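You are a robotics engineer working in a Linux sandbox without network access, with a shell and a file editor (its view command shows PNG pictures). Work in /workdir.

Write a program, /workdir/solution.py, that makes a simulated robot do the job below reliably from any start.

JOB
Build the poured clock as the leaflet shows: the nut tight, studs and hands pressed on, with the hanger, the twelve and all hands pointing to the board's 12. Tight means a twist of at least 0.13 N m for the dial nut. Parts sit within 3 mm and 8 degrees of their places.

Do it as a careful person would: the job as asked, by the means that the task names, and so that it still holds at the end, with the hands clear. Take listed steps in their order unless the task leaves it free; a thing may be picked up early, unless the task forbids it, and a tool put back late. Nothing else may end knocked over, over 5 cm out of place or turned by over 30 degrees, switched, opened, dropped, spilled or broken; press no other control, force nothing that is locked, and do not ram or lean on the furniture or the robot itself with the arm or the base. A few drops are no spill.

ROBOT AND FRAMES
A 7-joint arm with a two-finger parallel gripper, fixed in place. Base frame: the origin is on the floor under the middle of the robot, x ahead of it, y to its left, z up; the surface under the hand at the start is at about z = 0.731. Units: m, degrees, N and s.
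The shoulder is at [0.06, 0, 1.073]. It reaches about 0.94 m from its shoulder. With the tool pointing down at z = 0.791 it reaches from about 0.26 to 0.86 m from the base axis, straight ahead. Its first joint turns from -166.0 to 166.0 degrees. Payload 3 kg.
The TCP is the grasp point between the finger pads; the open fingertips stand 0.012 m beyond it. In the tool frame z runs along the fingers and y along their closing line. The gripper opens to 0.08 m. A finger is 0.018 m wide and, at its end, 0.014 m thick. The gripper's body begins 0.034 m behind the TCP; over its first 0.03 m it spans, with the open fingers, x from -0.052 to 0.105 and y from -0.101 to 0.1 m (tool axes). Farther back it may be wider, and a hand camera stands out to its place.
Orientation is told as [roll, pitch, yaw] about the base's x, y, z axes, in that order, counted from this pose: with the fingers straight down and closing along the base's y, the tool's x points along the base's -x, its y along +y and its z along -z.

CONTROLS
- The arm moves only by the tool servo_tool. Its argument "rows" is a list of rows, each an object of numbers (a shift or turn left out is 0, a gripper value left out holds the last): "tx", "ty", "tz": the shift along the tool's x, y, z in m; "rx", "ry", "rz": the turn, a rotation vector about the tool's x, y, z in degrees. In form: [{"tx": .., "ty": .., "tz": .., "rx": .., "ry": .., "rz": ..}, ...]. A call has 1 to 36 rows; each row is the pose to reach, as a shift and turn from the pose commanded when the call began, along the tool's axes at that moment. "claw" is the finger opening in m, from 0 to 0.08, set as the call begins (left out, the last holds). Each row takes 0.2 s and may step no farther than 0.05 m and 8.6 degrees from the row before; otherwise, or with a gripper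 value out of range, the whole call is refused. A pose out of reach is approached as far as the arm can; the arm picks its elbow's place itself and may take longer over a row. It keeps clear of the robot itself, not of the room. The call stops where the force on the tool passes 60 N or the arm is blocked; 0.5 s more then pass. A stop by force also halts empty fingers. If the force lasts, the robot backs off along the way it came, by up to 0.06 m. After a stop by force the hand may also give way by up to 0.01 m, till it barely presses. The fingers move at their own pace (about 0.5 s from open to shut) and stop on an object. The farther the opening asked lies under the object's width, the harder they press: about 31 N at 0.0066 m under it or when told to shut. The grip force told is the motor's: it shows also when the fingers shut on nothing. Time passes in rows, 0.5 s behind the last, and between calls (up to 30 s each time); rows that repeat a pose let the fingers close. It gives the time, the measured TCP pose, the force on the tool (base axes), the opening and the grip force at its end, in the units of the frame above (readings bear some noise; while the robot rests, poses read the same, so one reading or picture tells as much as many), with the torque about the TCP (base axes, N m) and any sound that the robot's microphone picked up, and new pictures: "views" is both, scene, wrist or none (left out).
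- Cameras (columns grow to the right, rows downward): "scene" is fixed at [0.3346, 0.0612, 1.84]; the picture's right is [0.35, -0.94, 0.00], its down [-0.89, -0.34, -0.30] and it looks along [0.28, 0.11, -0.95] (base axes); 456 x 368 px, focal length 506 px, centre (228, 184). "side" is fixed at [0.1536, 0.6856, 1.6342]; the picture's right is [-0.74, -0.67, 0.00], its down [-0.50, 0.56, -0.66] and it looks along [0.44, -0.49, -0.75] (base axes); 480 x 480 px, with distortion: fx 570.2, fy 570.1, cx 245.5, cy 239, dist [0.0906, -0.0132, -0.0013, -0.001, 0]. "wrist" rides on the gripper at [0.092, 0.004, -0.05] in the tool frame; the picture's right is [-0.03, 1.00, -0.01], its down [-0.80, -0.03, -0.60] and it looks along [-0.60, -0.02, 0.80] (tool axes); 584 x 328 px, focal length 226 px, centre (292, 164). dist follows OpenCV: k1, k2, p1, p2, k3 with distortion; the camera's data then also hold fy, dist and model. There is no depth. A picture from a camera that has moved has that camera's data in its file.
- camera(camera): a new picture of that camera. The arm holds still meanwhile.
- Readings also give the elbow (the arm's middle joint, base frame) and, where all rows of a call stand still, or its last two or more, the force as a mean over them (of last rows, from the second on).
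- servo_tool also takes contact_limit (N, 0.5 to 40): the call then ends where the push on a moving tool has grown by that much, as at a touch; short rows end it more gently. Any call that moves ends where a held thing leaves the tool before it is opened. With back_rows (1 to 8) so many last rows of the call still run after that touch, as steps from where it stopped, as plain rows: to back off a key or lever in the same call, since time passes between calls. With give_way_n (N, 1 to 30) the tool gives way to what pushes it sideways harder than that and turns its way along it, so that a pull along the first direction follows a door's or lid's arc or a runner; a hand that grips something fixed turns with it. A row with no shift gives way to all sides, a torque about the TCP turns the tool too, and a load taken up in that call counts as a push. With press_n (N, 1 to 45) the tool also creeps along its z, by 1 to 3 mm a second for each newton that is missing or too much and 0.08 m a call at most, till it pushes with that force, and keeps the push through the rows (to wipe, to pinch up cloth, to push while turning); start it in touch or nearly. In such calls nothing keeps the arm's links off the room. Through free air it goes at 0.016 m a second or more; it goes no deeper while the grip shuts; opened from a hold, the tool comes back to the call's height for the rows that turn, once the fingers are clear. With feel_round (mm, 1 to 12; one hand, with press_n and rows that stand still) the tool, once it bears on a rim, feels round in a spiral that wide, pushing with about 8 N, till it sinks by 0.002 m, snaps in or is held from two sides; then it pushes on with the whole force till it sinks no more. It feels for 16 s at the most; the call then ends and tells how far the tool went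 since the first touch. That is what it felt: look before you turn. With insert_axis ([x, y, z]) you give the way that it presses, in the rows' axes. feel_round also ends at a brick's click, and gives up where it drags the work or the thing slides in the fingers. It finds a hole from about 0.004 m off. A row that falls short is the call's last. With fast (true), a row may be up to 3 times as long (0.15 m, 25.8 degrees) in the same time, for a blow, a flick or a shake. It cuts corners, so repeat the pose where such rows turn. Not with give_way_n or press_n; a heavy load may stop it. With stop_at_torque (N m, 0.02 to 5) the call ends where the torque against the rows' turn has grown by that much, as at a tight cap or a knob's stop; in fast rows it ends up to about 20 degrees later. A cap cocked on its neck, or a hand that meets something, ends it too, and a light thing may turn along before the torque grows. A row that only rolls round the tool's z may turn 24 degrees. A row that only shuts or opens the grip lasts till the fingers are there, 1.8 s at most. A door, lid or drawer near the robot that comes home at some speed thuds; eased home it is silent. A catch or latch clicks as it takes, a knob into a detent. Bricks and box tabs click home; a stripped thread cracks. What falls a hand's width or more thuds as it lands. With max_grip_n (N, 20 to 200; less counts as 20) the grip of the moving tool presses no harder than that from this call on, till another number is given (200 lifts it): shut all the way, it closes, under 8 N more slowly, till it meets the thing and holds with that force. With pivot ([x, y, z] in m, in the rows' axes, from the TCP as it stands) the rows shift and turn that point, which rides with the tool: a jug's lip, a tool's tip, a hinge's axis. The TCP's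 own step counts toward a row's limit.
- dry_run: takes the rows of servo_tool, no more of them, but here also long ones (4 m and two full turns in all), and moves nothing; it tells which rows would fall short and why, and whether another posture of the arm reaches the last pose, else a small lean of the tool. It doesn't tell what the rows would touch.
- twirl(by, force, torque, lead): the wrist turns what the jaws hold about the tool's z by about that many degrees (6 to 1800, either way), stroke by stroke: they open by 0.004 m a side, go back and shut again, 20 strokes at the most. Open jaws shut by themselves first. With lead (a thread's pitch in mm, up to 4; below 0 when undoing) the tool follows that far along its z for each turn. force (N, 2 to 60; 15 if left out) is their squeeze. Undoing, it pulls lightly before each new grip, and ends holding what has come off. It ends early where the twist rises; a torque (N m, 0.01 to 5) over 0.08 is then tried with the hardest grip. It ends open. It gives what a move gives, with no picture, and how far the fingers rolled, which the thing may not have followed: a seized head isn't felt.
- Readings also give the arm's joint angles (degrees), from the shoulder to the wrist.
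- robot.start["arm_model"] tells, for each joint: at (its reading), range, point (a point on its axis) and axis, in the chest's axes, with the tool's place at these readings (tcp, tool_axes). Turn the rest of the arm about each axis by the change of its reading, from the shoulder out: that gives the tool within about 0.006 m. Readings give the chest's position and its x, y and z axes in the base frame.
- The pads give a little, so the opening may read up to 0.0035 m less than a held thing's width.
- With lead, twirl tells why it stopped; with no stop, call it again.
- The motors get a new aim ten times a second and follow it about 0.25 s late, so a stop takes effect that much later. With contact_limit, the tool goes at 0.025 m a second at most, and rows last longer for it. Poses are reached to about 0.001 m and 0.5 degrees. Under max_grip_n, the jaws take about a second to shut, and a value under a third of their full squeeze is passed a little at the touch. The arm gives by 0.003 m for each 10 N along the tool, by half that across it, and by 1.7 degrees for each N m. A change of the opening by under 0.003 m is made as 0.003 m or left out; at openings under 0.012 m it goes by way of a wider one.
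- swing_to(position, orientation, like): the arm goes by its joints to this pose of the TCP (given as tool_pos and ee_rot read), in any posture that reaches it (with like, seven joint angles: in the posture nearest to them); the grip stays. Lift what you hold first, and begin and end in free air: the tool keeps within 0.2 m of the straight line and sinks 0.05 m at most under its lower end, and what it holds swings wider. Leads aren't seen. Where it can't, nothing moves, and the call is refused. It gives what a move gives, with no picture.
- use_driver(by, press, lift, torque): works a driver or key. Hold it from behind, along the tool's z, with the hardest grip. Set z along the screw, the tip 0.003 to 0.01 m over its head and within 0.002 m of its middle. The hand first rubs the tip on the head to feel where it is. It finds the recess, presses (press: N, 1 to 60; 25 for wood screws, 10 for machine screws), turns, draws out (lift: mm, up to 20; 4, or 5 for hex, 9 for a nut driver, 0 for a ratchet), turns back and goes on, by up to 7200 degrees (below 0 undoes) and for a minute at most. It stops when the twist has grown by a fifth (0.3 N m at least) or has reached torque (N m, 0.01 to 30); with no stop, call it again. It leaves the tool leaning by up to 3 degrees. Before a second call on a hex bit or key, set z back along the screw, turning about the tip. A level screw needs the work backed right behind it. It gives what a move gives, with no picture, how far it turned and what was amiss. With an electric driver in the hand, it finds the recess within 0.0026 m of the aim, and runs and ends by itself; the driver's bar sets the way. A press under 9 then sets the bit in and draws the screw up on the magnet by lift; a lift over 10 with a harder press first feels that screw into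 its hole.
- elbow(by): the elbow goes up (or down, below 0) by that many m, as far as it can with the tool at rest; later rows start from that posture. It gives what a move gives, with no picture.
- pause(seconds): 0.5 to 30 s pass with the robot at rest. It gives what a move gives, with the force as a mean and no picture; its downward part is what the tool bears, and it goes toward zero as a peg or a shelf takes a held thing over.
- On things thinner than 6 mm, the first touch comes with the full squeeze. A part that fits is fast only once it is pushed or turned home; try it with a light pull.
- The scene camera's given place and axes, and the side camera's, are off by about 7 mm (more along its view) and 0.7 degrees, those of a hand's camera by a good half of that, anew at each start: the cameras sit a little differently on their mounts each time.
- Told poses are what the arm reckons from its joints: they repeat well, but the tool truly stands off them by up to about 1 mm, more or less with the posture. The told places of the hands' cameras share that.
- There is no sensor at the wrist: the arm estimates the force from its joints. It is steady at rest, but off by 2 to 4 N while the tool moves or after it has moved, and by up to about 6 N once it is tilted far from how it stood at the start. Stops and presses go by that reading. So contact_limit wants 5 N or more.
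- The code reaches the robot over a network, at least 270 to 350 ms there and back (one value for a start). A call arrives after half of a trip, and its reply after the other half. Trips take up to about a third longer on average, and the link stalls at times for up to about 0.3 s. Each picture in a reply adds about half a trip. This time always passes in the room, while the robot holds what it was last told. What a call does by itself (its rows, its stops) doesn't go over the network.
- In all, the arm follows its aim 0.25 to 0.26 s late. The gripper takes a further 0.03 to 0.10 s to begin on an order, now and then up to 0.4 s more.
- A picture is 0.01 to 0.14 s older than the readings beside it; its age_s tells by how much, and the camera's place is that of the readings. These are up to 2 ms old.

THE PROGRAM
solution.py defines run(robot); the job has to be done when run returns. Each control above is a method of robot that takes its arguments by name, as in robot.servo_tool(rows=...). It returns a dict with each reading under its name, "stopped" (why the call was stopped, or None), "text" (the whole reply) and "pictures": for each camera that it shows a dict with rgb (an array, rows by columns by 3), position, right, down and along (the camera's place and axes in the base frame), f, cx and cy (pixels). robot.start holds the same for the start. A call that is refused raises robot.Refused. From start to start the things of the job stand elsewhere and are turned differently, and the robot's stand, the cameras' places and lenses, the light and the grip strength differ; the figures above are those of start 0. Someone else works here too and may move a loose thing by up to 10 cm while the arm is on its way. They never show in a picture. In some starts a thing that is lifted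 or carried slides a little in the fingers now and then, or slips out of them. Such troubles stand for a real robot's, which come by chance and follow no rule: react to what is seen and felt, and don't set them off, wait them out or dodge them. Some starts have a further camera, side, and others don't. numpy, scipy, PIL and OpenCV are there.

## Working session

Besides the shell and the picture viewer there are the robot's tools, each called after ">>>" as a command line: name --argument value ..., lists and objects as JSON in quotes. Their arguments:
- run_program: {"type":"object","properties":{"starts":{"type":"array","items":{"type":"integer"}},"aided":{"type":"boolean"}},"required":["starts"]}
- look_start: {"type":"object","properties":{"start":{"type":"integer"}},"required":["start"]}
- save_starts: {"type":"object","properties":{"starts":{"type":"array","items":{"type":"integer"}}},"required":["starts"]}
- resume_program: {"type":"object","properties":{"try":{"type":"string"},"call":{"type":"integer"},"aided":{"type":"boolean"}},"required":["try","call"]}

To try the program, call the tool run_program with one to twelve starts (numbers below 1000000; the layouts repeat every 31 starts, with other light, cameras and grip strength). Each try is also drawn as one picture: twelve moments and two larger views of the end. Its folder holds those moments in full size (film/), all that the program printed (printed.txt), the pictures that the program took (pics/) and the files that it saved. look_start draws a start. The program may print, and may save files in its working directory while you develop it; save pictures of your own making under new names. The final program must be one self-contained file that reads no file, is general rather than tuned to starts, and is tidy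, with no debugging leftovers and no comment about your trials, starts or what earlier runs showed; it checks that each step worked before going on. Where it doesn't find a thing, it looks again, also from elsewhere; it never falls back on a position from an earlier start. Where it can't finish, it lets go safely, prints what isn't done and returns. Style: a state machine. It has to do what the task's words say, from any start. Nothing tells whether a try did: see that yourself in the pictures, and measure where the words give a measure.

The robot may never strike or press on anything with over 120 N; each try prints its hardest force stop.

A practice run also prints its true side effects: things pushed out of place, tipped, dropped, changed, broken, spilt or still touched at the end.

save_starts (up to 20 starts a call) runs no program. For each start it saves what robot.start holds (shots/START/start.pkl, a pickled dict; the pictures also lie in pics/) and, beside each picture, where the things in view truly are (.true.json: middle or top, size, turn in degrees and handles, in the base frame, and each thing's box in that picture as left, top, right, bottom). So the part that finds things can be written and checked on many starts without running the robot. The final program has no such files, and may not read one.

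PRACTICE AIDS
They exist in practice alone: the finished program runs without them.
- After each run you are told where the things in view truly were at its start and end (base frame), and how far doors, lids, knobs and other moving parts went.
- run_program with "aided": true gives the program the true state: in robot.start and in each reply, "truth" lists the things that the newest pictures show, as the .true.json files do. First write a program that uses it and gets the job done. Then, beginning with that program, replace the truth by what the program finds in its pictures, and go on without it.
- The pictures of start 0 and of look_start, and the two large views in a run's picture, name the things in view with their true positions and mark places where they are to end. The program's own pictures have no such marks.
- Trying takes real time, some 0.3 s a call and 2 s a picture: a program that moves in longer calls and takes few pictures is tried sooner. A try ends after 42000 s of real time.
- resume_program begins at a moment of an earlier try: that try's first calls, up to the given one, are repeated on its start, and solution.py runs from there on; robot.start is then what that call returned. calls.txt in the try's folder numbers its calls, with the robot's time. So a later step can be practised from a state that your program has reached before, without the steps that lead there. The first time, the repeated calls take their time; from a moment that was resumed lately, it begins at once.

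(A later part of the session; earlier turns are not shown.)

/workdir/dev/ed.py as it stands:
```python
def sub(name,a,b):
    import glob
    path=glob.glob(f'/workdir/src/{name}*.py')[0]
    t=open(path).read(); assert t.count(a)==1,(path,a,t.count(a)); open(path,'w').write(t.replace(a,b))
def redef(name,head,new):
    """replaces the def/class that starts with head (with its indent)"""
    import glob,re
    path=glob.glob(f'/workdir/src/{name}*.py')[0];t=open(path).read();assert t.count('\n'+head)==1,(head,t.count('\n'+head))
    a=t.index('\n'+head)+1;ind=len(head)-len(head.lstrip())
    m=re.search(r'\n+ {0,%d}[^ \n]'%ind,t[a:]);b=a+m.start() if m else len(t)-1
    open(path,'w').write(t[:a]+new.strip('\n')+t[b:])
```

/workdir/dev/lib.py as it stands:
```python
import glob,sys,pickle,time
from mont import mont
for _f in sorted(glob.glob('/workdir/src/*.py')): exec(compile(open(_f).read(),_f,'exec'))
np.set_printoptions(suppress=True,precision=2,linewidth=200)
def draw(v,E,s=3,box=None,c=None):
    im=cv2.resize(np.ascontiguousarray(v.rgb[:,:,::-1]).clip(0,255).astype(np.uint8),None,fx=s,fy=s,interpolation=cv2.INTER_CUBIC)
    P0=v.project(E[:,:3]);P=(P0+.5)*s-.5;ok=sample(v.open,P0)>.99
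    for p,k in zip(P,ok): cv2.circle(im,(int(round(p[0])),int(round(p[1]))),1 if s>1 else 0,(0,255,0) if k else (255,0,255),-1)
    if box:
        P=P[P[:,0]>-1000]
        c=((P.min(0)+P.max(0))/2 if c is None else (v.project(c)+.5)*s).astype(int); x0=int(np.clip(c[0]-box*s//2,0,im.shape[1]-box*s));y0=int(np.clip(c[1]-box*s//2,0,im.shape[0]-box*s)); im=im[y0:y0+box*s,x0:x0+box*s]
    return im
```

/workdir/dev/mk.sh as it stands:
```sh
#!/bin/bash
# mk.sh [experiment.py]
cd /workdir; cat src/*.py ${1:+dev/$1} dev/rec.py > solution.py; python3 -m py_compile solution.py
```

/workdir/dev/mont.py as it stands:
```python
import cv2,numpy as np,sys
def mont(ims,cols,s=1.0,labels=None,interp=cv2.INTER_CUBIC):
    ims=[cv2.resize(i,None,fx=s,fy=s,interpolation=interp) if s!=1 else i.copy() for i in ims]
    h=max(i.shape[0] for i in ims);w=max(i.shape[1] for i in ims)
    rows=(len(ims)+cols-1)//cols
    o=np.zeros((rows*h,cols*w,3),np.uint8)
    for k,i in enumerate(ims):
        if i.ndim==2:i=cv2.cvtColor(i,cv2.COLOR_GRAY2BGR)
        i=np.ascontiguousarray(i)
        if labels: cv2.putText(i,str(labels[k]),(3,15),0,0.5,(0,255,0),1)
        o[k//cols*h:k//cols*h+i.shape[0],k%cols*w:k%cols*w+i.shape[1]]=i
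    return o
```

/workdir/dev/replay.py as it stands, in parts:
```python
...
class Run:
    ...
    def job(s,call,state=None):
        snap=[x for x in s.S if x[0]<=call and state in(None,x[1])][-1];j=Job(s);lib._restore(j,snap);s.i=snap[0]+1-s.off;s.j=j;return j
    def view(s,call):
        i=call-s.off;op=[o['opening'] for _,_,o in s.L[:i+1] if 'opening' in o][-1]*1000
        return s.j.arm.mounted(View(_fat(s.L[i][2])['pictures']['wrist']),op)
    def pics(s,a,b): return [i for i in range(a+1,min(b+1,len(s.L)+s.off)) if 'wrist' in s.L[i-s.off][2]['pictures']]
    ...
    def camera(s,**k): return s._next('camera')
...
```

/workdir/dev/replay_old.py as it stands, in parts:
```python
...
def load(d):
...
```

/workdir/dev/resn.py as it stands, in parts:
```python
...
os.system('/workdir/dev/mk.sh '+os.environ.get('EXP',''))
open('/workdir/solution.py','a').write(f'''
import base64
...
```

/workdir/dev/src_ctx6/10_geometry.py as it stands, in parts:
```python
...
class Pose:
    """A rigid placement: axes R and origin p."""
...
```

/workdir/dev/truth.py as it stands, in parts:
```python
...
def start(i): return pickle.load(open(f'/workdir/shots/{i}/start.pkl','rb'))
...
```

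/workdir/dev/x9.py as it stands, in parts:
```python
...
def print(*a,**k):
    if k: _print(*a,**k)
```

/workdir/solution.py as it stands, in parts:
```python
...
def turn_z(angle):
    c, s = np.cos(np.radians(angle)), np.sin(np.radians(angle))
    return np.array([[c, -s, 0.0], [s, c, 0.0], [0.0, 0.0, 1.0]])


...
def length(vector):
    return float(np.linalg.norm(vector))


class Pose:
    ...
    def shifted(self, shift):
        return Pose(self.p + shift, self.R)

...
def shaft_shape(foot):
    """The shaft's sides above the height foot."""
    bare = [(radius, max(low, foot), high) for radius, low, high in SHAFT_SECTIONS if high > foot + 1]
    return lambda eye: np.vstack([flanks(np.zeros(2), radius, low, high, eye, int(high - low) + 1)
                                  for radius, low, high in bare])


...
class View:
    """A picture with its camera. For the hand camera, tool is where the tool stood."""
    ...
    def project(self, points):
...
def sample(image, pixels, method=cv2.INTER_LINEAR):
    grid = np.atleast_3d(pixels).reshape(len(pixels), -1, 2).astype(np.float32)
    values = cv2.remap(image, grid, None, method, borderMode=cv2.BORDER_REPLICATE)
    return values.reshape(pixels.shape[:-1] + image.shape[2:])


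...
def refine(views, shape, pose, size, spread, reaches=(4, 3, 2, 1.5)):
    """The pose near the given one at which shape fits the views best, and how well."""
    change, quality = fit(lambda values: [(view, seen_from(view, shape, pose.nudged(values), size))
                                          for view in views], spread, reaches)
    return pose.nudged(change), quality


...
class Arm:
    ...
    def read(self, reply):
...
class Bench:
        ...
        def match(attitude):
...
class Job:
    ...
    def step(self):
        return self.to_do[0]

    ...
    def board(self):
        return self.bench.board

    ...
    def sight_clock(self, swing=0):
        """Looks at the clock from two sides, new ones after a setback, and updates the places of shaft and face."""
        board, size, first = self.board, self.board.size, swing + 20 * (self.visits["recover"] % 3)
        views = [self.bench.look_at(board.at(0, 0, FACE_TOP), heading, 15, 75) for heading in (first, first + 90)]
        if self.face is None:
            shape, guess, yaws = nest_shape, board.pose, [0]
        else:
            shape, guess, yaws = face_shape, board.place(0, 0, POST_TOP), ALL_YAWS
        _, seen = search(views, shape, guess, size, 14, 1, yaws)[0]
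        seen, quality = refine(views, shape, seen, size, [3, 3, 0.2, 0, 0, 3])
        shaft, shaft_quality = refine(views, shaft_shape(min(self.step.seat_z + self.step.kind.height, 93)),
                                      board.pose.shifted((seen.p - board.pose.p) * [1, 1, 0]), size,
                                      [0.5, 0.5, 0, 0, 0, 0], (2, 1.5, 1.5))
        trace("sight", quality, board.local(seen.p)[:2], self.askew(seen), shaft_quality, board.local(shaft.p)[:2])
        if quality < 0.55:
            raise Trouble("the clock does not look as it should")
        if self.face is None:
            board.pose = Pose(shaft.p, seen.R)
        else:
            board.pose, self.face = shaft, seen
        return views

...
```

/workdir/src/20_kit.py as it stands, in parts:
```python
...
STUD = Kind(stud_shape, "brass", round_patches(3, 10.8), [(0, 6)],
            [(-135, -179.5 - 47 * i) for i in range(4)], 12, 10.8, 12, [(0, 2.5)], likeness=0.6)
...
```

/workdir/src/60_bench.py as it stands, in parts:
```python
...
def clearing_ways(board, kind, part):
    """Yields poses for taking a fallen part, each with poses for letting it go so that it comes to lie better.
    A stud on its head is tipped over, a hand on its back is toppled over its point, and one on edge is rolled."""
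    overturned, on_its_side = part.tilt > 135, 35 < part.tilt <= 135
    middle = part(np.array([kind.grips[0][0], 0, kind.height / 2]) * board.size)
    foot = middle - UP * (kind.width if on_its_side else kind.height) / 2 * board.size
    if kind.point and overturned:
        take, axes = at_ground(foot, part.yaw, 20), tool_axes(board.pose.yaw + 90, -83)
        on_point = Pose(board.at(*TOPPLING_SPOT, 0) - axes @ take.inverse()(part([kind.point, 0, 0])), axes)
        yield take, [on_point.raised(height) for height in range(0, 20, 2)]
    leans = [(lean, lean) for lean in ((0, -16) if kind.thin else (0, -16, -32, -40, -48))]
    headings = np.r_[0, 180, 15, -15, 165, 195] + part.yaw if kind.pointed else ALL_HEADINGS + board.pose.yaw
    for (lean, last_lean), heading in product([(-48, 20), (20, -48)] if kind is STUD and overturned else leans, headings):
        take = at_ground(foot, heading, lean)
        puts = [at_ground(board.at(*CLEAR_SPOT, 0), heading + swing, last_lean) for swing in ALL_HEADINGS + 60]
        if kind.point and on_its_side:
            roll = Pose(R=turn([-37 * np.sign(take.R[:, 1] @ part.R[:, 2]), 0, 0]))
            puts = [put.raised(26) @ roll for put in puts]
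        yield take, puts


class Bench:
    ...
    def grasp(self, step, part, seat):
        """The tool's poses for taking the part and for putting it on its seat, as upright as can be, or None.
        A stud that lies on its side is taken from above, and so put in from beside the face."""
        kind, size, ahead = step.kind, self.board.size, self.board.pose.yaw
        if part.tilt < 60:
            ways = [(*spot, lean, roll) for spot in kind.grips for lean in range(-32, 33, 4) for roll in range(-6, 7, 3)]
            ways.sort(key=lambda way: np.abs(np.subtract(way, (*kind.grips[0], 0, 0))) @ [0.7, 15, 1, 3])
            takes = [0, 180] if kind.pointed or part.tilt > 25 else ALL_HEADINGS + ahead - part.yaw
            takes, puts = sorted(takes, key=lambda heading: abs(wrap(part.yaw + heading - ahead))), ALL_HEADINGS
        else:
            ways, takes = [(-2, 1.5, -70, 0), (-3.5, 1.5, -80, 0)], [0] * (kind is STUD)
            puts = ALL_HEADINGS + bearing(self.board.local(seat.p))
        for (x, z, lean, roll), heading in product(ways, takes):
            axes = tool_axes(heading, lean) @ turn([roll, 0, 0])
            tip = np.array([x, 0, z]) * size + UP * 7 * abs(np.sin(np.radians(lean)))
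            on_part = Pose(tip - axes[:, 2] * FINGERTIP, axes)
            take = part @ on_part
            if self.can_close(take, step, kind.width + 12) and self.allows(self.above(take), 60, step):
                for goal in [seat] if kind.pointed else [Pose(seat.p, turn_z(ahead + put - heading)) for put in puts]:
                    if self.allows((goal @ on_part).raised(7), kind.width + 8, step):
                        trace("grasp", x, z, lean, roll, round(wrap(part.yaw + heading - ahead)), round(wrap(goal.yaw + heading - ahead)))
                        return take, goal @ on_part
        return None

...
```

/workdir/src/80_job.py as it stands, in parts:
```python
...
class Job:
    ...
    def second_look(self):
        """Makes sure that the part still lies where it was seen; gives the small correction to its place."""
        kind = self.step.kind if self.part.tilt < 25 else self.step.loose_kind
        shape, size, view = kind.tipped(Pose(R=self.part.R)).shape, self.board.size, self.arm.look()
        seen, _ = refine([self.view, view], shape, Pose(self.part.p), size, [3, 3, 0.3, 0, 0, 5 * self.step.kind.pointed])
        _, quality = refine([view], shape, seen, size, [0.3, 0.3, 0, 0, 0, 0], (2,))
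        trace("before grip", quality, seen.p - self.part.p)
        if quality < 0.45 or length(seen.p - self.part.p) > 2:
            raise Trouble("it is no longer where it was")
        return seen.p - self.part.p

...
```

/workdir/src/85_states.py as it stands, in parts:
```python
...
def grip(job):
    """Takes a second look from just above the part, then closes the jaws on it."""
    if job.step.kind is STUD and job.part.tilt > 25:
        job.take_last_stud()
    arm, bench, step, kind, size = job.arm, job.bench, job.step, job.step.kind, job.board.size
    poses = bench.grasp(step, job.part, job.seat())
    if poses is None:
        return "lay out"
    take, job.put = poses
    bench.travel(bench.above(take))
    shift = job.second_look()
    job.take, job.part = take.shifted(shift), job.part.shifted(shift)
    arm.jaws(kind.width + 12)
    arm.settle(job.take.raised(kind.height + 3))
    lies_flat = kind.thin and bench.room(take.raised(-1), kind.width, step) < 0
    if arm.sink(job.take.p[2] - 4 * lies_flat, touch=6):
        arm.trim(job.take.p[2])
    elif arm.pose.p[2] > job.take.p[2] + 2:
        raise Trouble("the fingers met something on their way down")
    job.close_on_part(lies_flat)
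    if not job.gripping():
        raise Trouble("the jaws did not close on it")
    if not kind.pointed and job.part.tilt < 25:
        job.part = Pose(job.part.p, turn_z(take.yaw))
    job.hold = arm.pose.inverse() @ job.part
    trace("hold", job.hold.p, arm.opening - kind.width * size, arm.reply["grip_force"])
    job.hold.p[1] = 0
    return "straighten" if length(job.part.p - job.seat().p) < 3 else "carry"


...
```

```bash
cd /workdir; cat src/30_vision.py src/50_calibrate.py; python3 -m pyflakes --version; python3 -m pycodestyle --version
```

```text
# ---------------------------------------------------------------- seeing

class View:
    """A picture with its camera. For the hand camera, tool is where the tool stood."""

    def __init__(self, picture):
        axes = np.c_[picture["right"], picture["down"], picture["along"]]
        self.told = Pose(np.array(picture["position"]) * 1000, Rotation.from_matrix(axes).as_matrix())
        self.camera = self.told
        self.focal = np.array([picture["f"], picture.get("fy", picture["f"])])
        self.centre = np.array([picture["cx"], picture["cy"]]) - 0.5
        self.distortion = picture.get("dist")
        self.rgb = cv2.GaussianBlur(np.asarray(picture["rgb"], np.float32), (0, 0), 0.7)
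        self.vivid = 2 * self.rgb - self.rgb.mean(2, keepdims=True)
        self.open = np.zeros(self.rgb.shape[:2], np.float32)
        self.open[3:-3, 3:-3] = 1
        self.grey = np.ones(3, np.float32)
        self.tool, self.opening = None, None

    def project(self, points):
        local = (points - self.camera.p) @ self.camera.R
        flat = local[..., :2] / np.maximum(local[..., 2:], 1e-3)
        if self.distortion is not None:
            k1, k2, p1, p2, k3 = self.distortion
            x, y = np.clip(flat[..., 0], -1, 1), np.clip(flat[..., 1], -1, 1)
            r2 = x * x + y * y
            gain = 1 + r2 * (k1 + r2 * (k2 + r2 * k3))
            flat = flat * gain[..., None] + np.stack([2 * p1 * x * y + p2 * (r2 + 2 * x * x),
                                                      2 * p2 * x * y + p1 * (r2 + 2 * y * y)], -1)
        return np.clip(np.nan_to_num(flat * self.focal + self.centre, nan=-3000), -3000, 3000)

    def hide(self, corners):
        """Leaves out of all measuring what a convex body with these corners covers."""
        hull = cv2.convexHull(np.round(self.project(corners)).astype(np.int32))
        cv2.fillConvexPoly(self.open, hull, 0)


def sample(image, pixels, method=cv2.INTER_LINEAR):
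    grid = np.atleast_3d(pixels).reshape(len(pixels), -1, 2).astype(np.float32)
    values = cv2.remap(image, grid, None, method, borderMode=cv2.BORDER_REPLICATE)
    return values.reshape(pixels.shape[:-1] + image.shape[2:])


def ramp(value, low, high):
    return np.clip((value - low) / (high - low), 0, 1)


def colour_map(view, colour):
    """How well each pixel has the named colour (0 to 1), judged against the board's grey."""
    level = np.log((view.rgb + 4) / view.grey)
    red, blue = level[..., 0] - level[..., 1], level[..., 2] - level[..., 1]
    if colour == "red":
        return ramp(red, 0.45, 0.75)
    if colour == "teal":
        return ramp(-red, 0.1, 0.35)
    if colour == "brass":
        return ramp(-blue - 0.6 * np.maximum(red, 0), 0.15, 0.4)
    brightness = view.rgb.mean(2)
    small = cv2.resize(brightness, None, fx=0.25, fy=0.25, interpolation=cv2.INTER_AREA)
    around = cv2.resize(cv2.medianBlur(small.astype(np.uint8), 27), brightness.shape[::-1])
    contrast = np.log((brightness + 4) / (around.astype(np.float32) + 4))
    plain = ramp(-np.hypot(red, blue), -0.4, -0.2)
    if colour == "black":
        return plain * ramp(-contrast, 0.15, 0.45)
    if colour == "white":
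        return plain * ramp(contrast, 0.0, 0.25)
    return plain


def edge_grain(view, pixels):
    """Edge directions over a grid of pixels, as doubled angles of length up to 1."""
    image = cv2.GaussianBlur(sample(view.vivid, pixels), (0, 0), 0.8)
    slope = cv2.Sobel(image, -1, 0, 1, scale=0.125) + 1j * cv2.Sobel(image, -1, 1, 0, scale=0.125)
    floor = (1.0 + 0.018 * image.mean(2)) ** 2 * 3
    return ((slope ** 2).sum(2) / ((np.abs(slope) ** 2).sum(2) + floor)).astype(np.complex64)


def search(views, shape, frame, size, reach, step, yaws, colour=None, patches=()):
    """Slides and turns shape over the plane of frame; gives (score, pose) of the best places."""
    half = np.ceil(np.broadcast_to(reach, 2) / step).astype(int)
    rows, columns = 2 * half + 1
    scores = np.zeros((len(yaws), rows, columns), np.float32)
    counts = np.zeros((rows, columns), np.float32)
    patches = np.reshape(patches, (-1, 3)) * size
    margin = int(np.nanmax(np.linalg.norm(shape(UP * 500)[:, :2], axis=1)) * size / step) + 3
    axes = [np.arange(-n - margin, n + margin + 1) * step for n in half]
    plane = np.stack(np.meshgrid(*axes, [0.0], indexing="ij"), -1)[:, :, 0]

    def window(layer, point):
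        i, j = np.round(point[:2] / step).astype(int) + margin
        return layer[i:i + rows, j:j + columns]

    for view in views:
        eye, grains = frame.inverse()(view.camera.p) / size, {}
        pixels = view.project(frame(plane + UP * (patches[0, 2] if colour else 0)))
        visible = sample(view.open, pixels)
        counts += window(visible, np.zeros(2))
        tint = (sample(colour_map(view, colour), pixels) - 0.6) * visible if colour else None
        for score, yaw in zip(scores, yaws):
            outline = placed(shape(turn_z(-yaw) @ eye), Pose(R=turn_z(yaw)), size)
            outline = outline[np.isfinite(outline[:, 0]) & (np.abs(outline[:, 5]) < 0.5)]
            for point in outline:
                z = round(point[2] / step)
                if z not in grains:
                    pixels = view.project(frame(plane + UP * point[2]))
                    grain = edge_grain(view, pixels) * sample(view.open, pixels)
                    grains[z] = grain.real.copy(), grain.imag.copy()
                normal = -complex(point[3], point[4]) ** 2 / len(outline)
                score += normal.real * window(grains[z][0], point) + normal.imag * window(grains[z][1], point)
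            for point in patches @ turn_z(yaw).T:
                score += window(tint, point) * (0.5 / len(patches))
    best, which = scores.max(0) / np.maximum(counts, 1), scores.argmax(0)
    found = []
    for _ in range(8):
        i, j = np.unravel_index(best.argmax(), best.shape)
        spot = Pose([(i - half[0]) * step, (j - half[1]) * step, 0], turn_z(yaws[which[i, j]]))
        found.append((float(best[i, j]), frame @ spot))
        best[max(i - 5, 0):i + 6, max(j - 5, 0):j + 6] = -1
    return found


def best_match(matches):
    return max(matches, key=lambda match: match[0])


def nearest_edges(view, outline, reach):
    """For each sample, the picture's edge across it: its pixel, its normal and a weight."""
    pixels = view.project(outline[:, :3])
    along = view.project(outline[:, :3] + 0.05 * outline[:, 3:]) - pixels
    along /= np.linalg.norm(along, axis=1, keepdims=True) + 1e-9
    normal = along[:, ::-1] * [-1, 1]
    steps = np.arange(-reach - 1, reach + 1.01, 0.5)
    across = pixels[:, None] + normal[:, None] * steps[None, :, None]
    profile = sum(sample(view.vivid, across + k * along[:, None], cv2.INTER_CUBIC) for k in (-1, 0, 1)) / 3
    slope = np.linalg.norm(profile[:, 2:] - profile[:, :-2], axis=2)
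    before, here, after, steps = slope[:, :-2], slope[:, 1:-1], slope[:, 2:], steps[2:-2]
    merit = here * ((here >= before) & (here >= after)) * np.exp(-0.5 * (steps / reach) ** 2)
    pick = np.arange(len(pixels)), merit.argmax(1)
    bend = np.minimum(before[pick] - 2 * here[pick] + after[pick], -1e-6)
    offset = steps[pick[1]] + np.clip(0.25 * (before[pick] - after[pick]) / bend, -0.25, 0.25)
    visible = sample(view.open, pixels) > 0.99
    weight = visible * (merit[pick] > 4) * np.minimum(here[pick] / 15, 1)
    return pixels + normal * offset[:, None], normal, weight, visible


def fit(model, spread, reaches):
    """Finds the values for which the outlines model(values), as (view, outline) pairs, lie on
    the pictures' edges. spread says how far each value may be from 0. Also gives the share of
    the visible samples that found their edge."""
    spread = np.array(spread, float)
    free = np.flatnonzero(spread)
    values, prior = np.zeros(len(spread)), (1.0 / spread[free]) ** 2

    def gaps(trial, edges):
        return np.concatenate([((view.project(outline[:, :3]) - found[0]) * found[1]).sum(1)
                               for (view, outline), found in zip(model(trial), edges)])

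    for reach in reaches:
        edges = [nearest_edges(view, outline, reach) for view, outline in model(values)]
        gap = gaps(values, edges)
        slopes = np.array([gaps(values + 0.01 * np.eye(len(values))[i], edges) - gap for i in free]).T * 100
        weight = np.concatenate([found[2] for found in edges]) * (np.abs(slopes).max(1) < 50)
        change = np.zeros(len(free))
        for softness in (3, 2, 1.5, 1, 1, 1, 1):
            trust = weight / (1 + ((gap + slopes @ change) / (softness * max(0.35, reach / 5))) ** 2)
            change = -np.linalg.solve(slopes.T @ (slopes * trust[:, None]) + np.diag(prior),
                                      slopes.T @ (trust * gap) + prior * values[free])
        values[free] += change
    on_edge = (np.abs(gaps(values, edges)) < 0.9) & (weight > 0.4)
    return values, on_edge.sum() / max(sum(found[3].sum() for found in edges), 0.3 * len(on_edge))


def refine(views, shape, pose, size, spread, reaches=(4, 3, 2, 1.5)):
    """The pose near the given one at which shape fits the views best, and how well."""
    change, quality = fit(lambda values: [(view, seen_from(view, shape, pose.nudged(values), size))
                                          for view in views], spread, reaches)
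    return pose.nudged(change), quality


def spot_board(view, table_z):
    """Seeks the board anywhere within the arm's reach; gives the match's score and the board."""
    frame = Pose([450, 100, table_z - TABLE_Z])
    rough = search([view], board_shape, frame, 0.96, (550, 850), 12, np.arange(-180, 180, 3.0))
    matches = [(*search([view], board_shape, pose, size, 36, 4, np.arange(-4, 4.1, 0.8))[0], size)
               for _, near in rough[:2] for pose in (near, near.nudged([-40, 0, 0, 0, 0, 180]))
               for size in np.arange(0.88, 1.05, 0.016)]
    score, pose, size = best_match(matches)
    return score, Board(pose, size)


# ---------------------------------------------------------------- calibration

def fingers_view(arm, views):
    """The views merged in the tool's frame: the fingers stay sharp and the room blurs away."""
    first, axes = views[0], arm.bracket.R.T
    return View({"rgb": np.mean([view.rgb for view in views], 0), "position": arm.bracket.p / 1000,
                 "right": axes[0], "down": axes[1], "along": axes[2],
                 "f": first.focal[0], "cx": first.centre[0] + 0.5, "cy": first.centre[1] + 0.5})


def mount_from_fingers(arm, fingers, opening):
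    """How far the hand camera sits from its told place, by where it sees the pads."""
    pads = finger_shape(opening)
    plane = Pose([8.7, 0, 0], turn([0, 90, 0]))
    flat = placed(pads, plane.inverse())
    _, seen = best_match(search([fingers], lambda eye: flat, plane.shifted([depth, 0, 0]), 1, 22, 0.6, [0])[0]
                         for depth in np.arange(-14, 14.1, 1.0))
    return Pose((plane.p - seen.p) @ arm.bracket.R)


def adjust(arm, board, near, far, fingers):
    """Fits the camera's mounting and the board's place and size to all pictures at once."""
    pads, mount = finger_shape(near[0].opening), arm.mount_error

    def unpack(values):
        pose = board.pose.nudged(np.r_[values[6:9], 0, 0, values[9]])
        return mount.nudged(values[:6]), Board(pose, board.size + values[10] / 100)

    def model(values):
        error, trial = unpack(values)
        for view in [*near, *far, fingers]:
            view.camera = view.told @ error
        return ([(view, seen_from(view, nest_shape, trial.pose, trial.size)) for view in near]
                + [(view, seen_from(view, board_shape, trial.pose, trial.size)) for view in far]
                + [(fingers, pads)] * 2)

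    values, quality = fit(model, [3, 3, 3, 1, 1, 1, 5, 5, 5, 2, 4], (5, 4, 3, 2, 1.5))
    arm.mount_error, board = unpack(values)
    for view in near + far:
        arm.mounted(view, view.opening)
    return board, quality


def calibrate_on_board(arm, board):
    """Looks at the board from several sides; gives its exact place and size."""
    arm.go(arm.within_reach(board.tool(-70, 0, 290)), claw=0.07)
    far = [arm.look()]
    near = []
    for x, y, z, heading in ((0, -45, 160, -90), (45, 0, 160, 0), (-45, 0, 150, 0), (0, 25, 160, 90)):
        arm.go(arm.within_reach(board.tool(x, y, z, heading)))
        near.append(arm.look())
    fingers = fingers_view(arm, near + far)
    arm.mount_error = mount_from_fingers(arm, fingers, arm.opening)
    for view in near + far:
        arm.mounted(view, view.opening)
    _, pose = best_match(search(near, nest_shape, board.pose.raised(height), board.size, 50, 2, [0])[0]
                         for height in np.arange(-24, 25, 3))
    board, _ = adjust(arm, Board(pose, board.size), near, [], fingers)
    board, quality = adjust(arm, board, near, far, fingers)
    trace("calibrated", quality, board.size, arm.mount_error.p)
    if quality < 0.55:
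        raise Trouble("the hand camera does not make out the board")
    bare = np.array([board.at(x, y, 0) for x in (-170, -140, -110) for y in range(-120, 121, 20)])
    arm.grey = np.median(sample(far[0].rgb, far[0].project(bare)), 0) + 4
    return board


def fixed_cameras(pictures, board):
    """The places of the fixed cameras that see the board well, corrected by where they show it."""
    cameras = {}
    for name in sorted(set(pictures) - {"wrist"}):
        view = View(pictures[name])
        _, seen = best_match(search([view], board_shape, board.pose.raised(height), board.size, 50, 2,
                                    np.arange(-2.5, 2.6, 0.5))[0] for height in (-20, -10, 0, 10, 20))
        seen, quality = refine([view], board_shape, seen, board.size, [10, 10, 15, 0.7, 0.7, 1], (3, 3, 2, 1.5))
        trace(name, quality)
        if quality > 0.6:
            cameras[name] = board.pose @ seen.inverse() @ view.told
    return cameras
python3.13: No module named pyflakes
python3.13: No module named pycodestyle
```

```bash
cd /workdir/dev; cat > final.py <<'E'
# builds the final solution.py: the sources without the trace lines
import glob,re,ast,sys
t=''.join(open(f).read() for f in sorted(glob.glob('/workdir/src/*.py')))
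t=''.join(l for l in t.splitlines(True) if not re.match(r'\s*(trace\(|job, state = trace)',l))
t=t.replace('''shaft, shaft_quality = refine(views, shaft_shape(min(self.step.seat_z + self.step.kind.height, 93)),
                                      board.pose.shifted((seen.p - board.pose.p) * [1, 1, 0]), size,
                                      [0.5''','''shaft, _ = refine(views, shaft_shape(min(self.step.seat_z + self.step.kind.height, 93)),
                          board.pose.shifted((seen.p - board.pose.p) * [1, 1, 0]), size,
                          [0.5''')
assert 'trace' not in t
tree=ast.parse(t)
for i,l in enumerate(t.splitlines(),1):
    if len(l)>120 or l!=l.rstrip(): print('long/space',i,len(l),l.strip()[:70])
for f in ast.walk(tree):
    if isinstance(f,ast.FunctionDef):
        st={n.id for n in ast.walk(f) if isinstance(n,ast.Name) and isinstance(n.ctx,ast.Store)}|{a.arg for a in f.args.args}
        ld={n.id for n in ast.walk(f) if isinstance(n,ast.Name) and isinstance(n.ctx,ast.Load)}
        if st-ld-{'_','self'}: print('unused in',f.name,st-ld-{'_','self'})
names={n.name for n in ast.walk(tree) if isinstance(n,(ast.FunctionDef,ast.ClassDef))}|{n.id for s in tree.body if isinstance(s,ast.Assign) for x in s.targets for n in ast.walk(x) if isinstance(n,ast.Name)}|{n.attr for n in ast.walk(tree) if isinstance(n,ast.Attribute) and isinstance(n.ctx,ast.Store)}
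used={n.id for n in ast.walk(tree) if isinstance(n,ast.Name) and isinstance(n.ctx,ast.Load)}|{n.attr for n in ast.walk(tree) if isinstance(n,ast.Attribute) and isinstance(n.ctx,ast.Load)}
print('never used',{n for n in names-used if not n.startswith('__')})
open(sys.argv[1] if len(sys.argv)>1 else '/workdir/solution.py','w').write(t);print(len(t.splitlines()),'lines')
E
python3 final.py /tmp/final.py; ls ../shots/0 ../shots/0/pics; cat > t28.py <<'E'
from lib import *
import json,glob
out=[]
for n in range(46):
    st=pickle.load(open(f'/workdir/shots/{n}/start.pkl','rb'))
    best=None
    for c,p in st['pictures'].items():
        f=glob.glob(f'/workdir/shots/{n}/pics/*{c}*.true.json')
        if not f: continue
        T=json.load(open(f[0]));T=T if isinstance(T,list) else T.get('things',T)
        L=[t for t in T if 'leaflet' in t['name']]
        if not L: continue
        t=L[0];c0=np.array(t['centre'])*1000;R=turn_z(t['yaw']+90);v=View(p)
        up=R@[np.cos(np.radians(60)),0,np.sin(np.radians(60))];nrm=R@[-np.sin(np.radians(60)),0,.5]
        e=v.camera.p-c0;q=v.focal[0]/length(e)*np.sqrt(max(nrm@e/length(e),0))
        g=c0+np.arange(-225,225,1.)[None,:,None]*-R[:,1]+np.arange(140,-140,-1.)[:,None,None]*up
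        px=v.project(g);q*=(sample(v.open,px).mean()>.97)
        if best is None or q>best[0]: best=(q,n,sample(np.asarray(p['rgb']),px,cv2.INTER_CUBIC))
    if best: out.append(best)
out.sort(key=lambda a:-a[0]);print([(round(a[0],2),a[1]) for a in out[:9]])
im=np.vstack([np.hstack([a[2] for a in out[i:i+3]]) for i in (0,3,6)]);cv2.imwrite('/workdir/v/a.png',im[...,::-1])
E
python3 t28.py
```

```text
long/space 891 122 for (lean, last_lean), heading in product([(-48, 20), (20, -48)] if ki
long/space 1047 121 ways = [(*spot, lean, roll) for spot in kind.grips for lean in range(-
long/space 1368 122 seen, _ = refine([self.view, view], shape, Pose(self.part.p), size, [3
unused in board_shape {'eye'}
unused in search {'score'}
unused in grip {'size'}
never used {'run'}
1787 lines
../shots/0:
pics
start.pkl

../shots/0/pics:
000_scene.json
000_scene.png
000_scene.true.json
000_side.json
000_side.png
000_side.true.json
000_wrist.json
000_wrist.png
000_wrist.true.json
[]Traceback (most recent call last):
  File "/workdir/dev/t28.py", line 21, in <module>
    im=np.vstack([np.hstack([a[2] for a in out[i:i+3]]) for i in (0,3,6)]);cv2.imwrite('/workdir/v/a.png',im[...,::-1])
                  ~~~~~~~~~^^^^^^^^^^^^^^^^^^^^^^^^^^^^
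    return _nx.concatenate(arrs, 1, dtype=dtype, casting=casting)
           ~~~~~~~~~~~~~~~^^^^^^^^^^^^^^^^^^^^^^^^^^^^^^^^^^^^^^^
ValueError: need at least one array to concatenate
```

View /workdir/v/a.png

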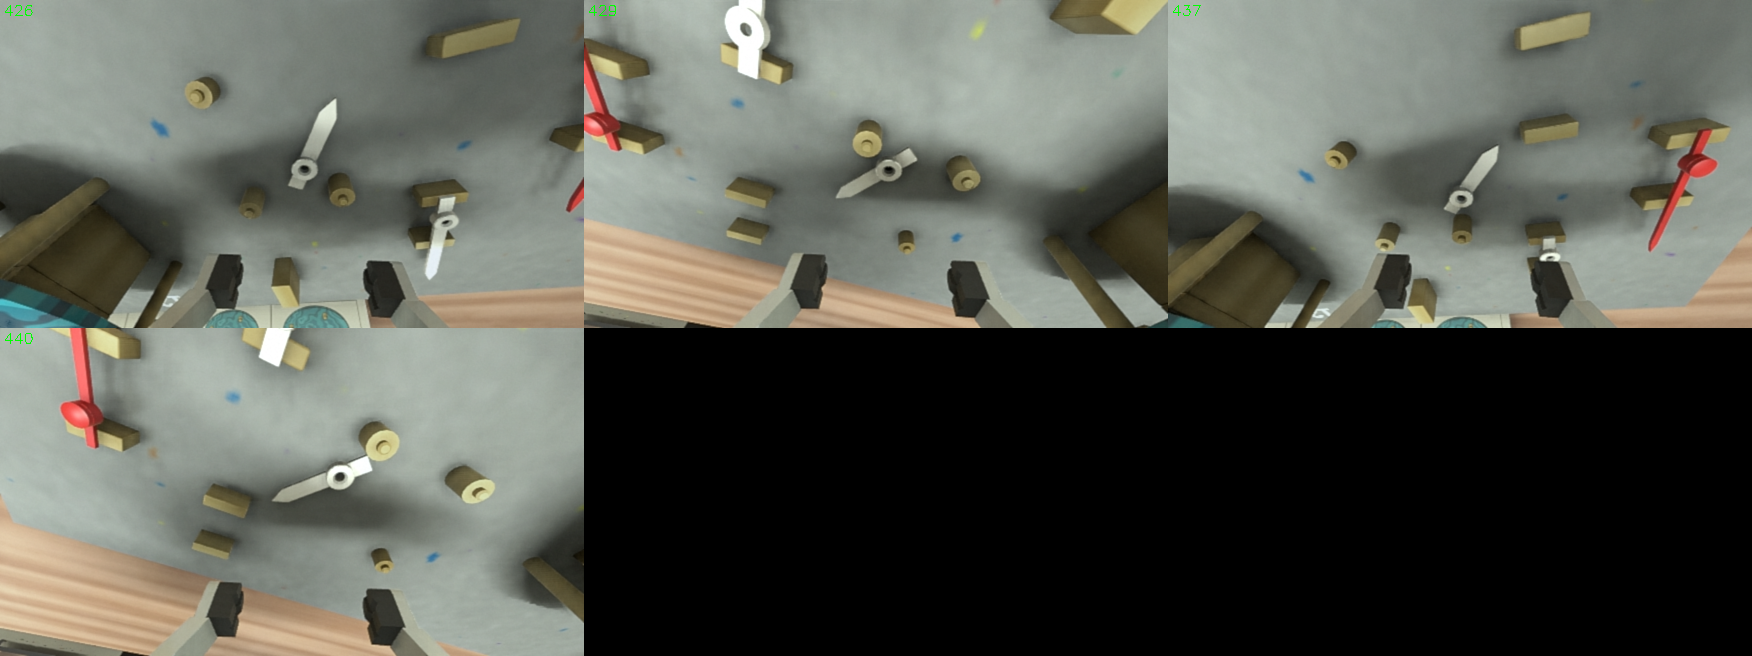

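```bash
cd /workdir/dev; cat > t28.py <<'E'
from replay import *
import glob
out=[]
for d in sorted(glob.glob('/workdir/runs/047_start*')+glob.glob('/workdir/runs/050_start*'))[::2]:
    try: r=Run(d.split('/')[-1])
    except Exception: continue
    j=r.job(30);b=j.board;up=np.array([.5,0,.866]);best=None
    g=np.array([160,0,-16])+np.arange(225,-225,-1.)[None,:,None]*[0,1,0]+np.arange(300,0,-1.)[:,None,None]*up
    g=b.pose(g*b.size)
    for c in r.pics(0,200):
        v=r.view(c);px=v.project(g);m=(sample(v.open,px)>.5)&(((g-v.camera.p)@v.camera.R)[...,2]>1)
        if best is None or m.mean()>best[0]: best=(m.mean(),sample(v.rgb,px)*m[...,None])
    for n,cam in j.cameras.items():
        v=View(r.start['pictures'][n]);v.camera=cam;px=v.project(g);m=sample(v.open,px)>.5
        if m.mean()>best[0]+.05: best=(m.mean()-.1,sample(r.start['pictures'][n]['rgb'],px,cv2.INTER_CUBIC)*m[...,None])
    out.append(best[1].astype(np.uint8))
out=out[:12];out+=[out[0]*0]*(12-len(out))
cv2.imwrite('/workdir/v/a.png',np.vstack([np.hstack(out[i:i+4]) for i in (0,4,8)])[...,::-1])
E
OMP_NUM_THREADS=1 python3 t28.py
```

```text
(no output)
```

View /workdir/v/a.png

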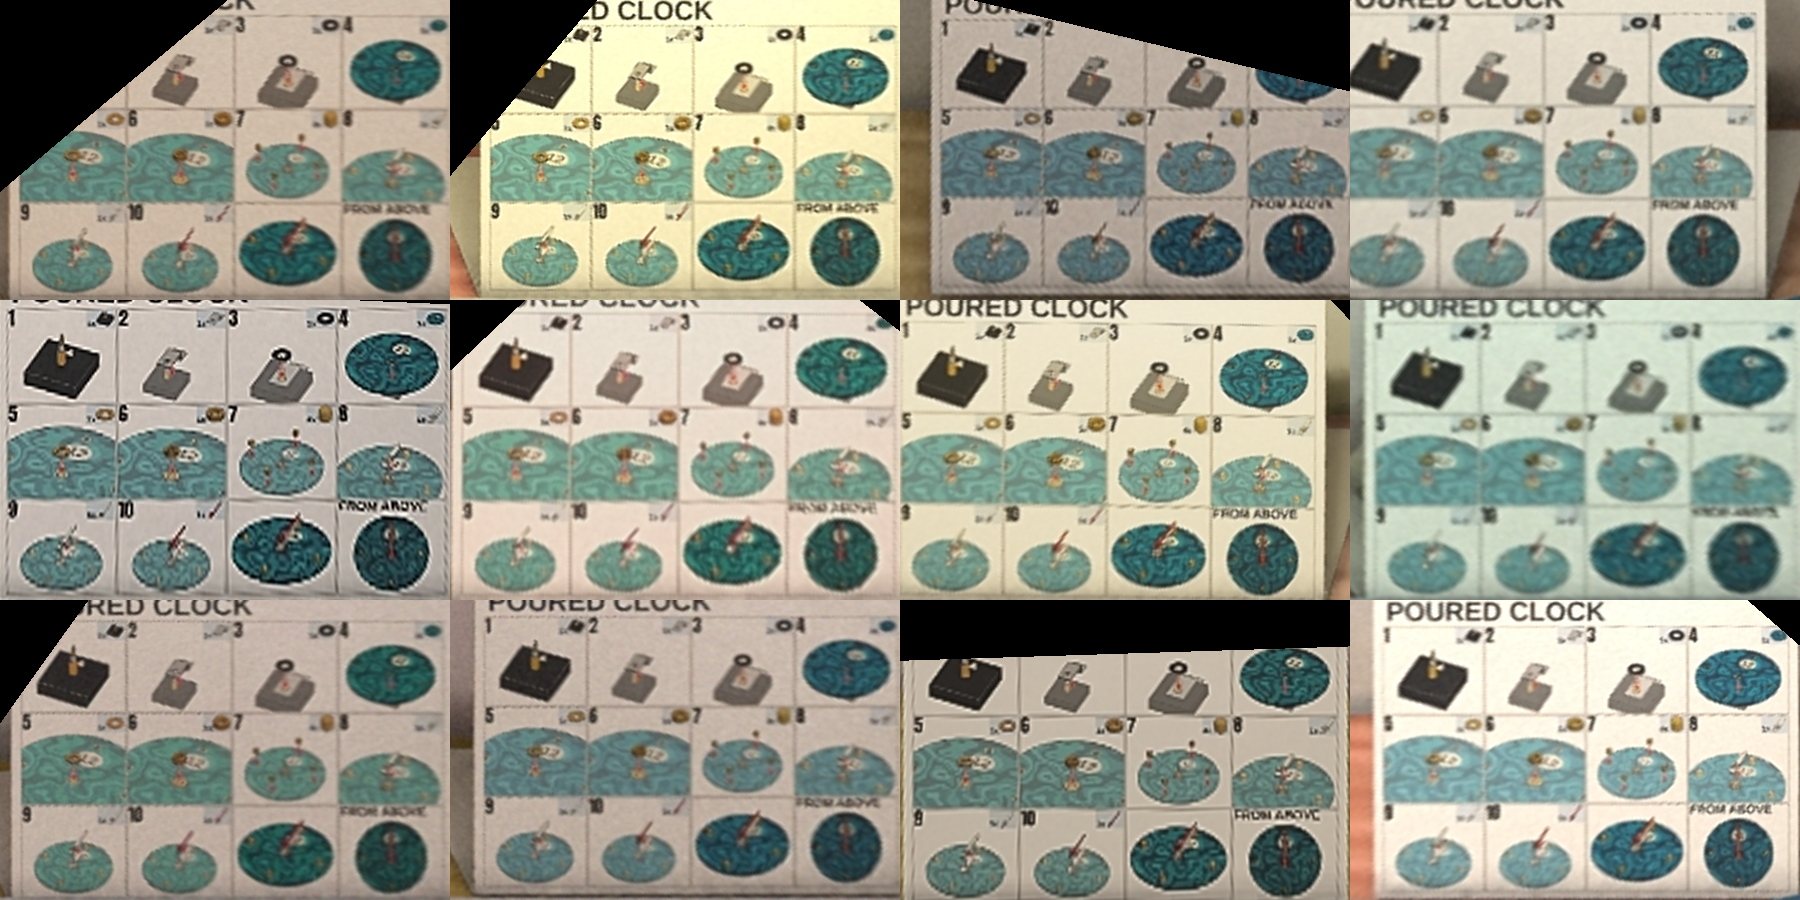

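```bash
cd /workdir/dev; cat > /tmp/e.py <<'E'
from ed import *
sub('60',"""    for (lean, last_lean), heading in product([(-48, 20), (20, -48)] if kind is STUD and overturned else leans, headings):
""","""    if kind is STUD and overturned:
        leans = [(-48, 20), (20, -48)]
    for (lean, last_lean), heading in product(leans, headings):
""")
sub('60',"""            ways = [(*spot, lean, roll) for spot in kind.grips for lean in range(-32, 33, 4) for roll in range(-6, 7, 3)]
""","""            ways = [(*spot, *slant) for spot, *slant in product(kind.grips, range(-32, 33, 4), range(-6, 7, 3))]
""")
sub('80',"""        seen, _ = refine([self.view, view], shape, Pose(self.part.p), size, [3, 3, 0.3, 0, 0, 5 * self.step.kind.pointed])
""","""        seen, _ = refine([self.view, view], shape, Pose(self.part.p), size,
                         [3, 3, 0.3, 0, 0, 5 * self.step.kind.pointed])
""")
sub('85',"arm, bench, step, kind, size = job.arm, job.bench, job.step, job.step.kind, job.board.size","arm, bench, step, kind = job.arm, job.bench, job.step, job.step.kind")
sub('85',"arm.opening - kind.width * size,","arm.opening - kind.width * job.board.size,")
E
PYTHONPATH=. python3 /tmp/e.py; python3 final.py /tmp/final.py; bash mk.sh; rm -rf src_ctx8; cp -r ../src src_ctx8; df -h /workdir | tail -1
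```

```text
unused in board_shape {'eye'}
unused in search {'score'}
never used {'run'}
1790 lines
/dev/vda        252G  6.0G   76G   8% /
```

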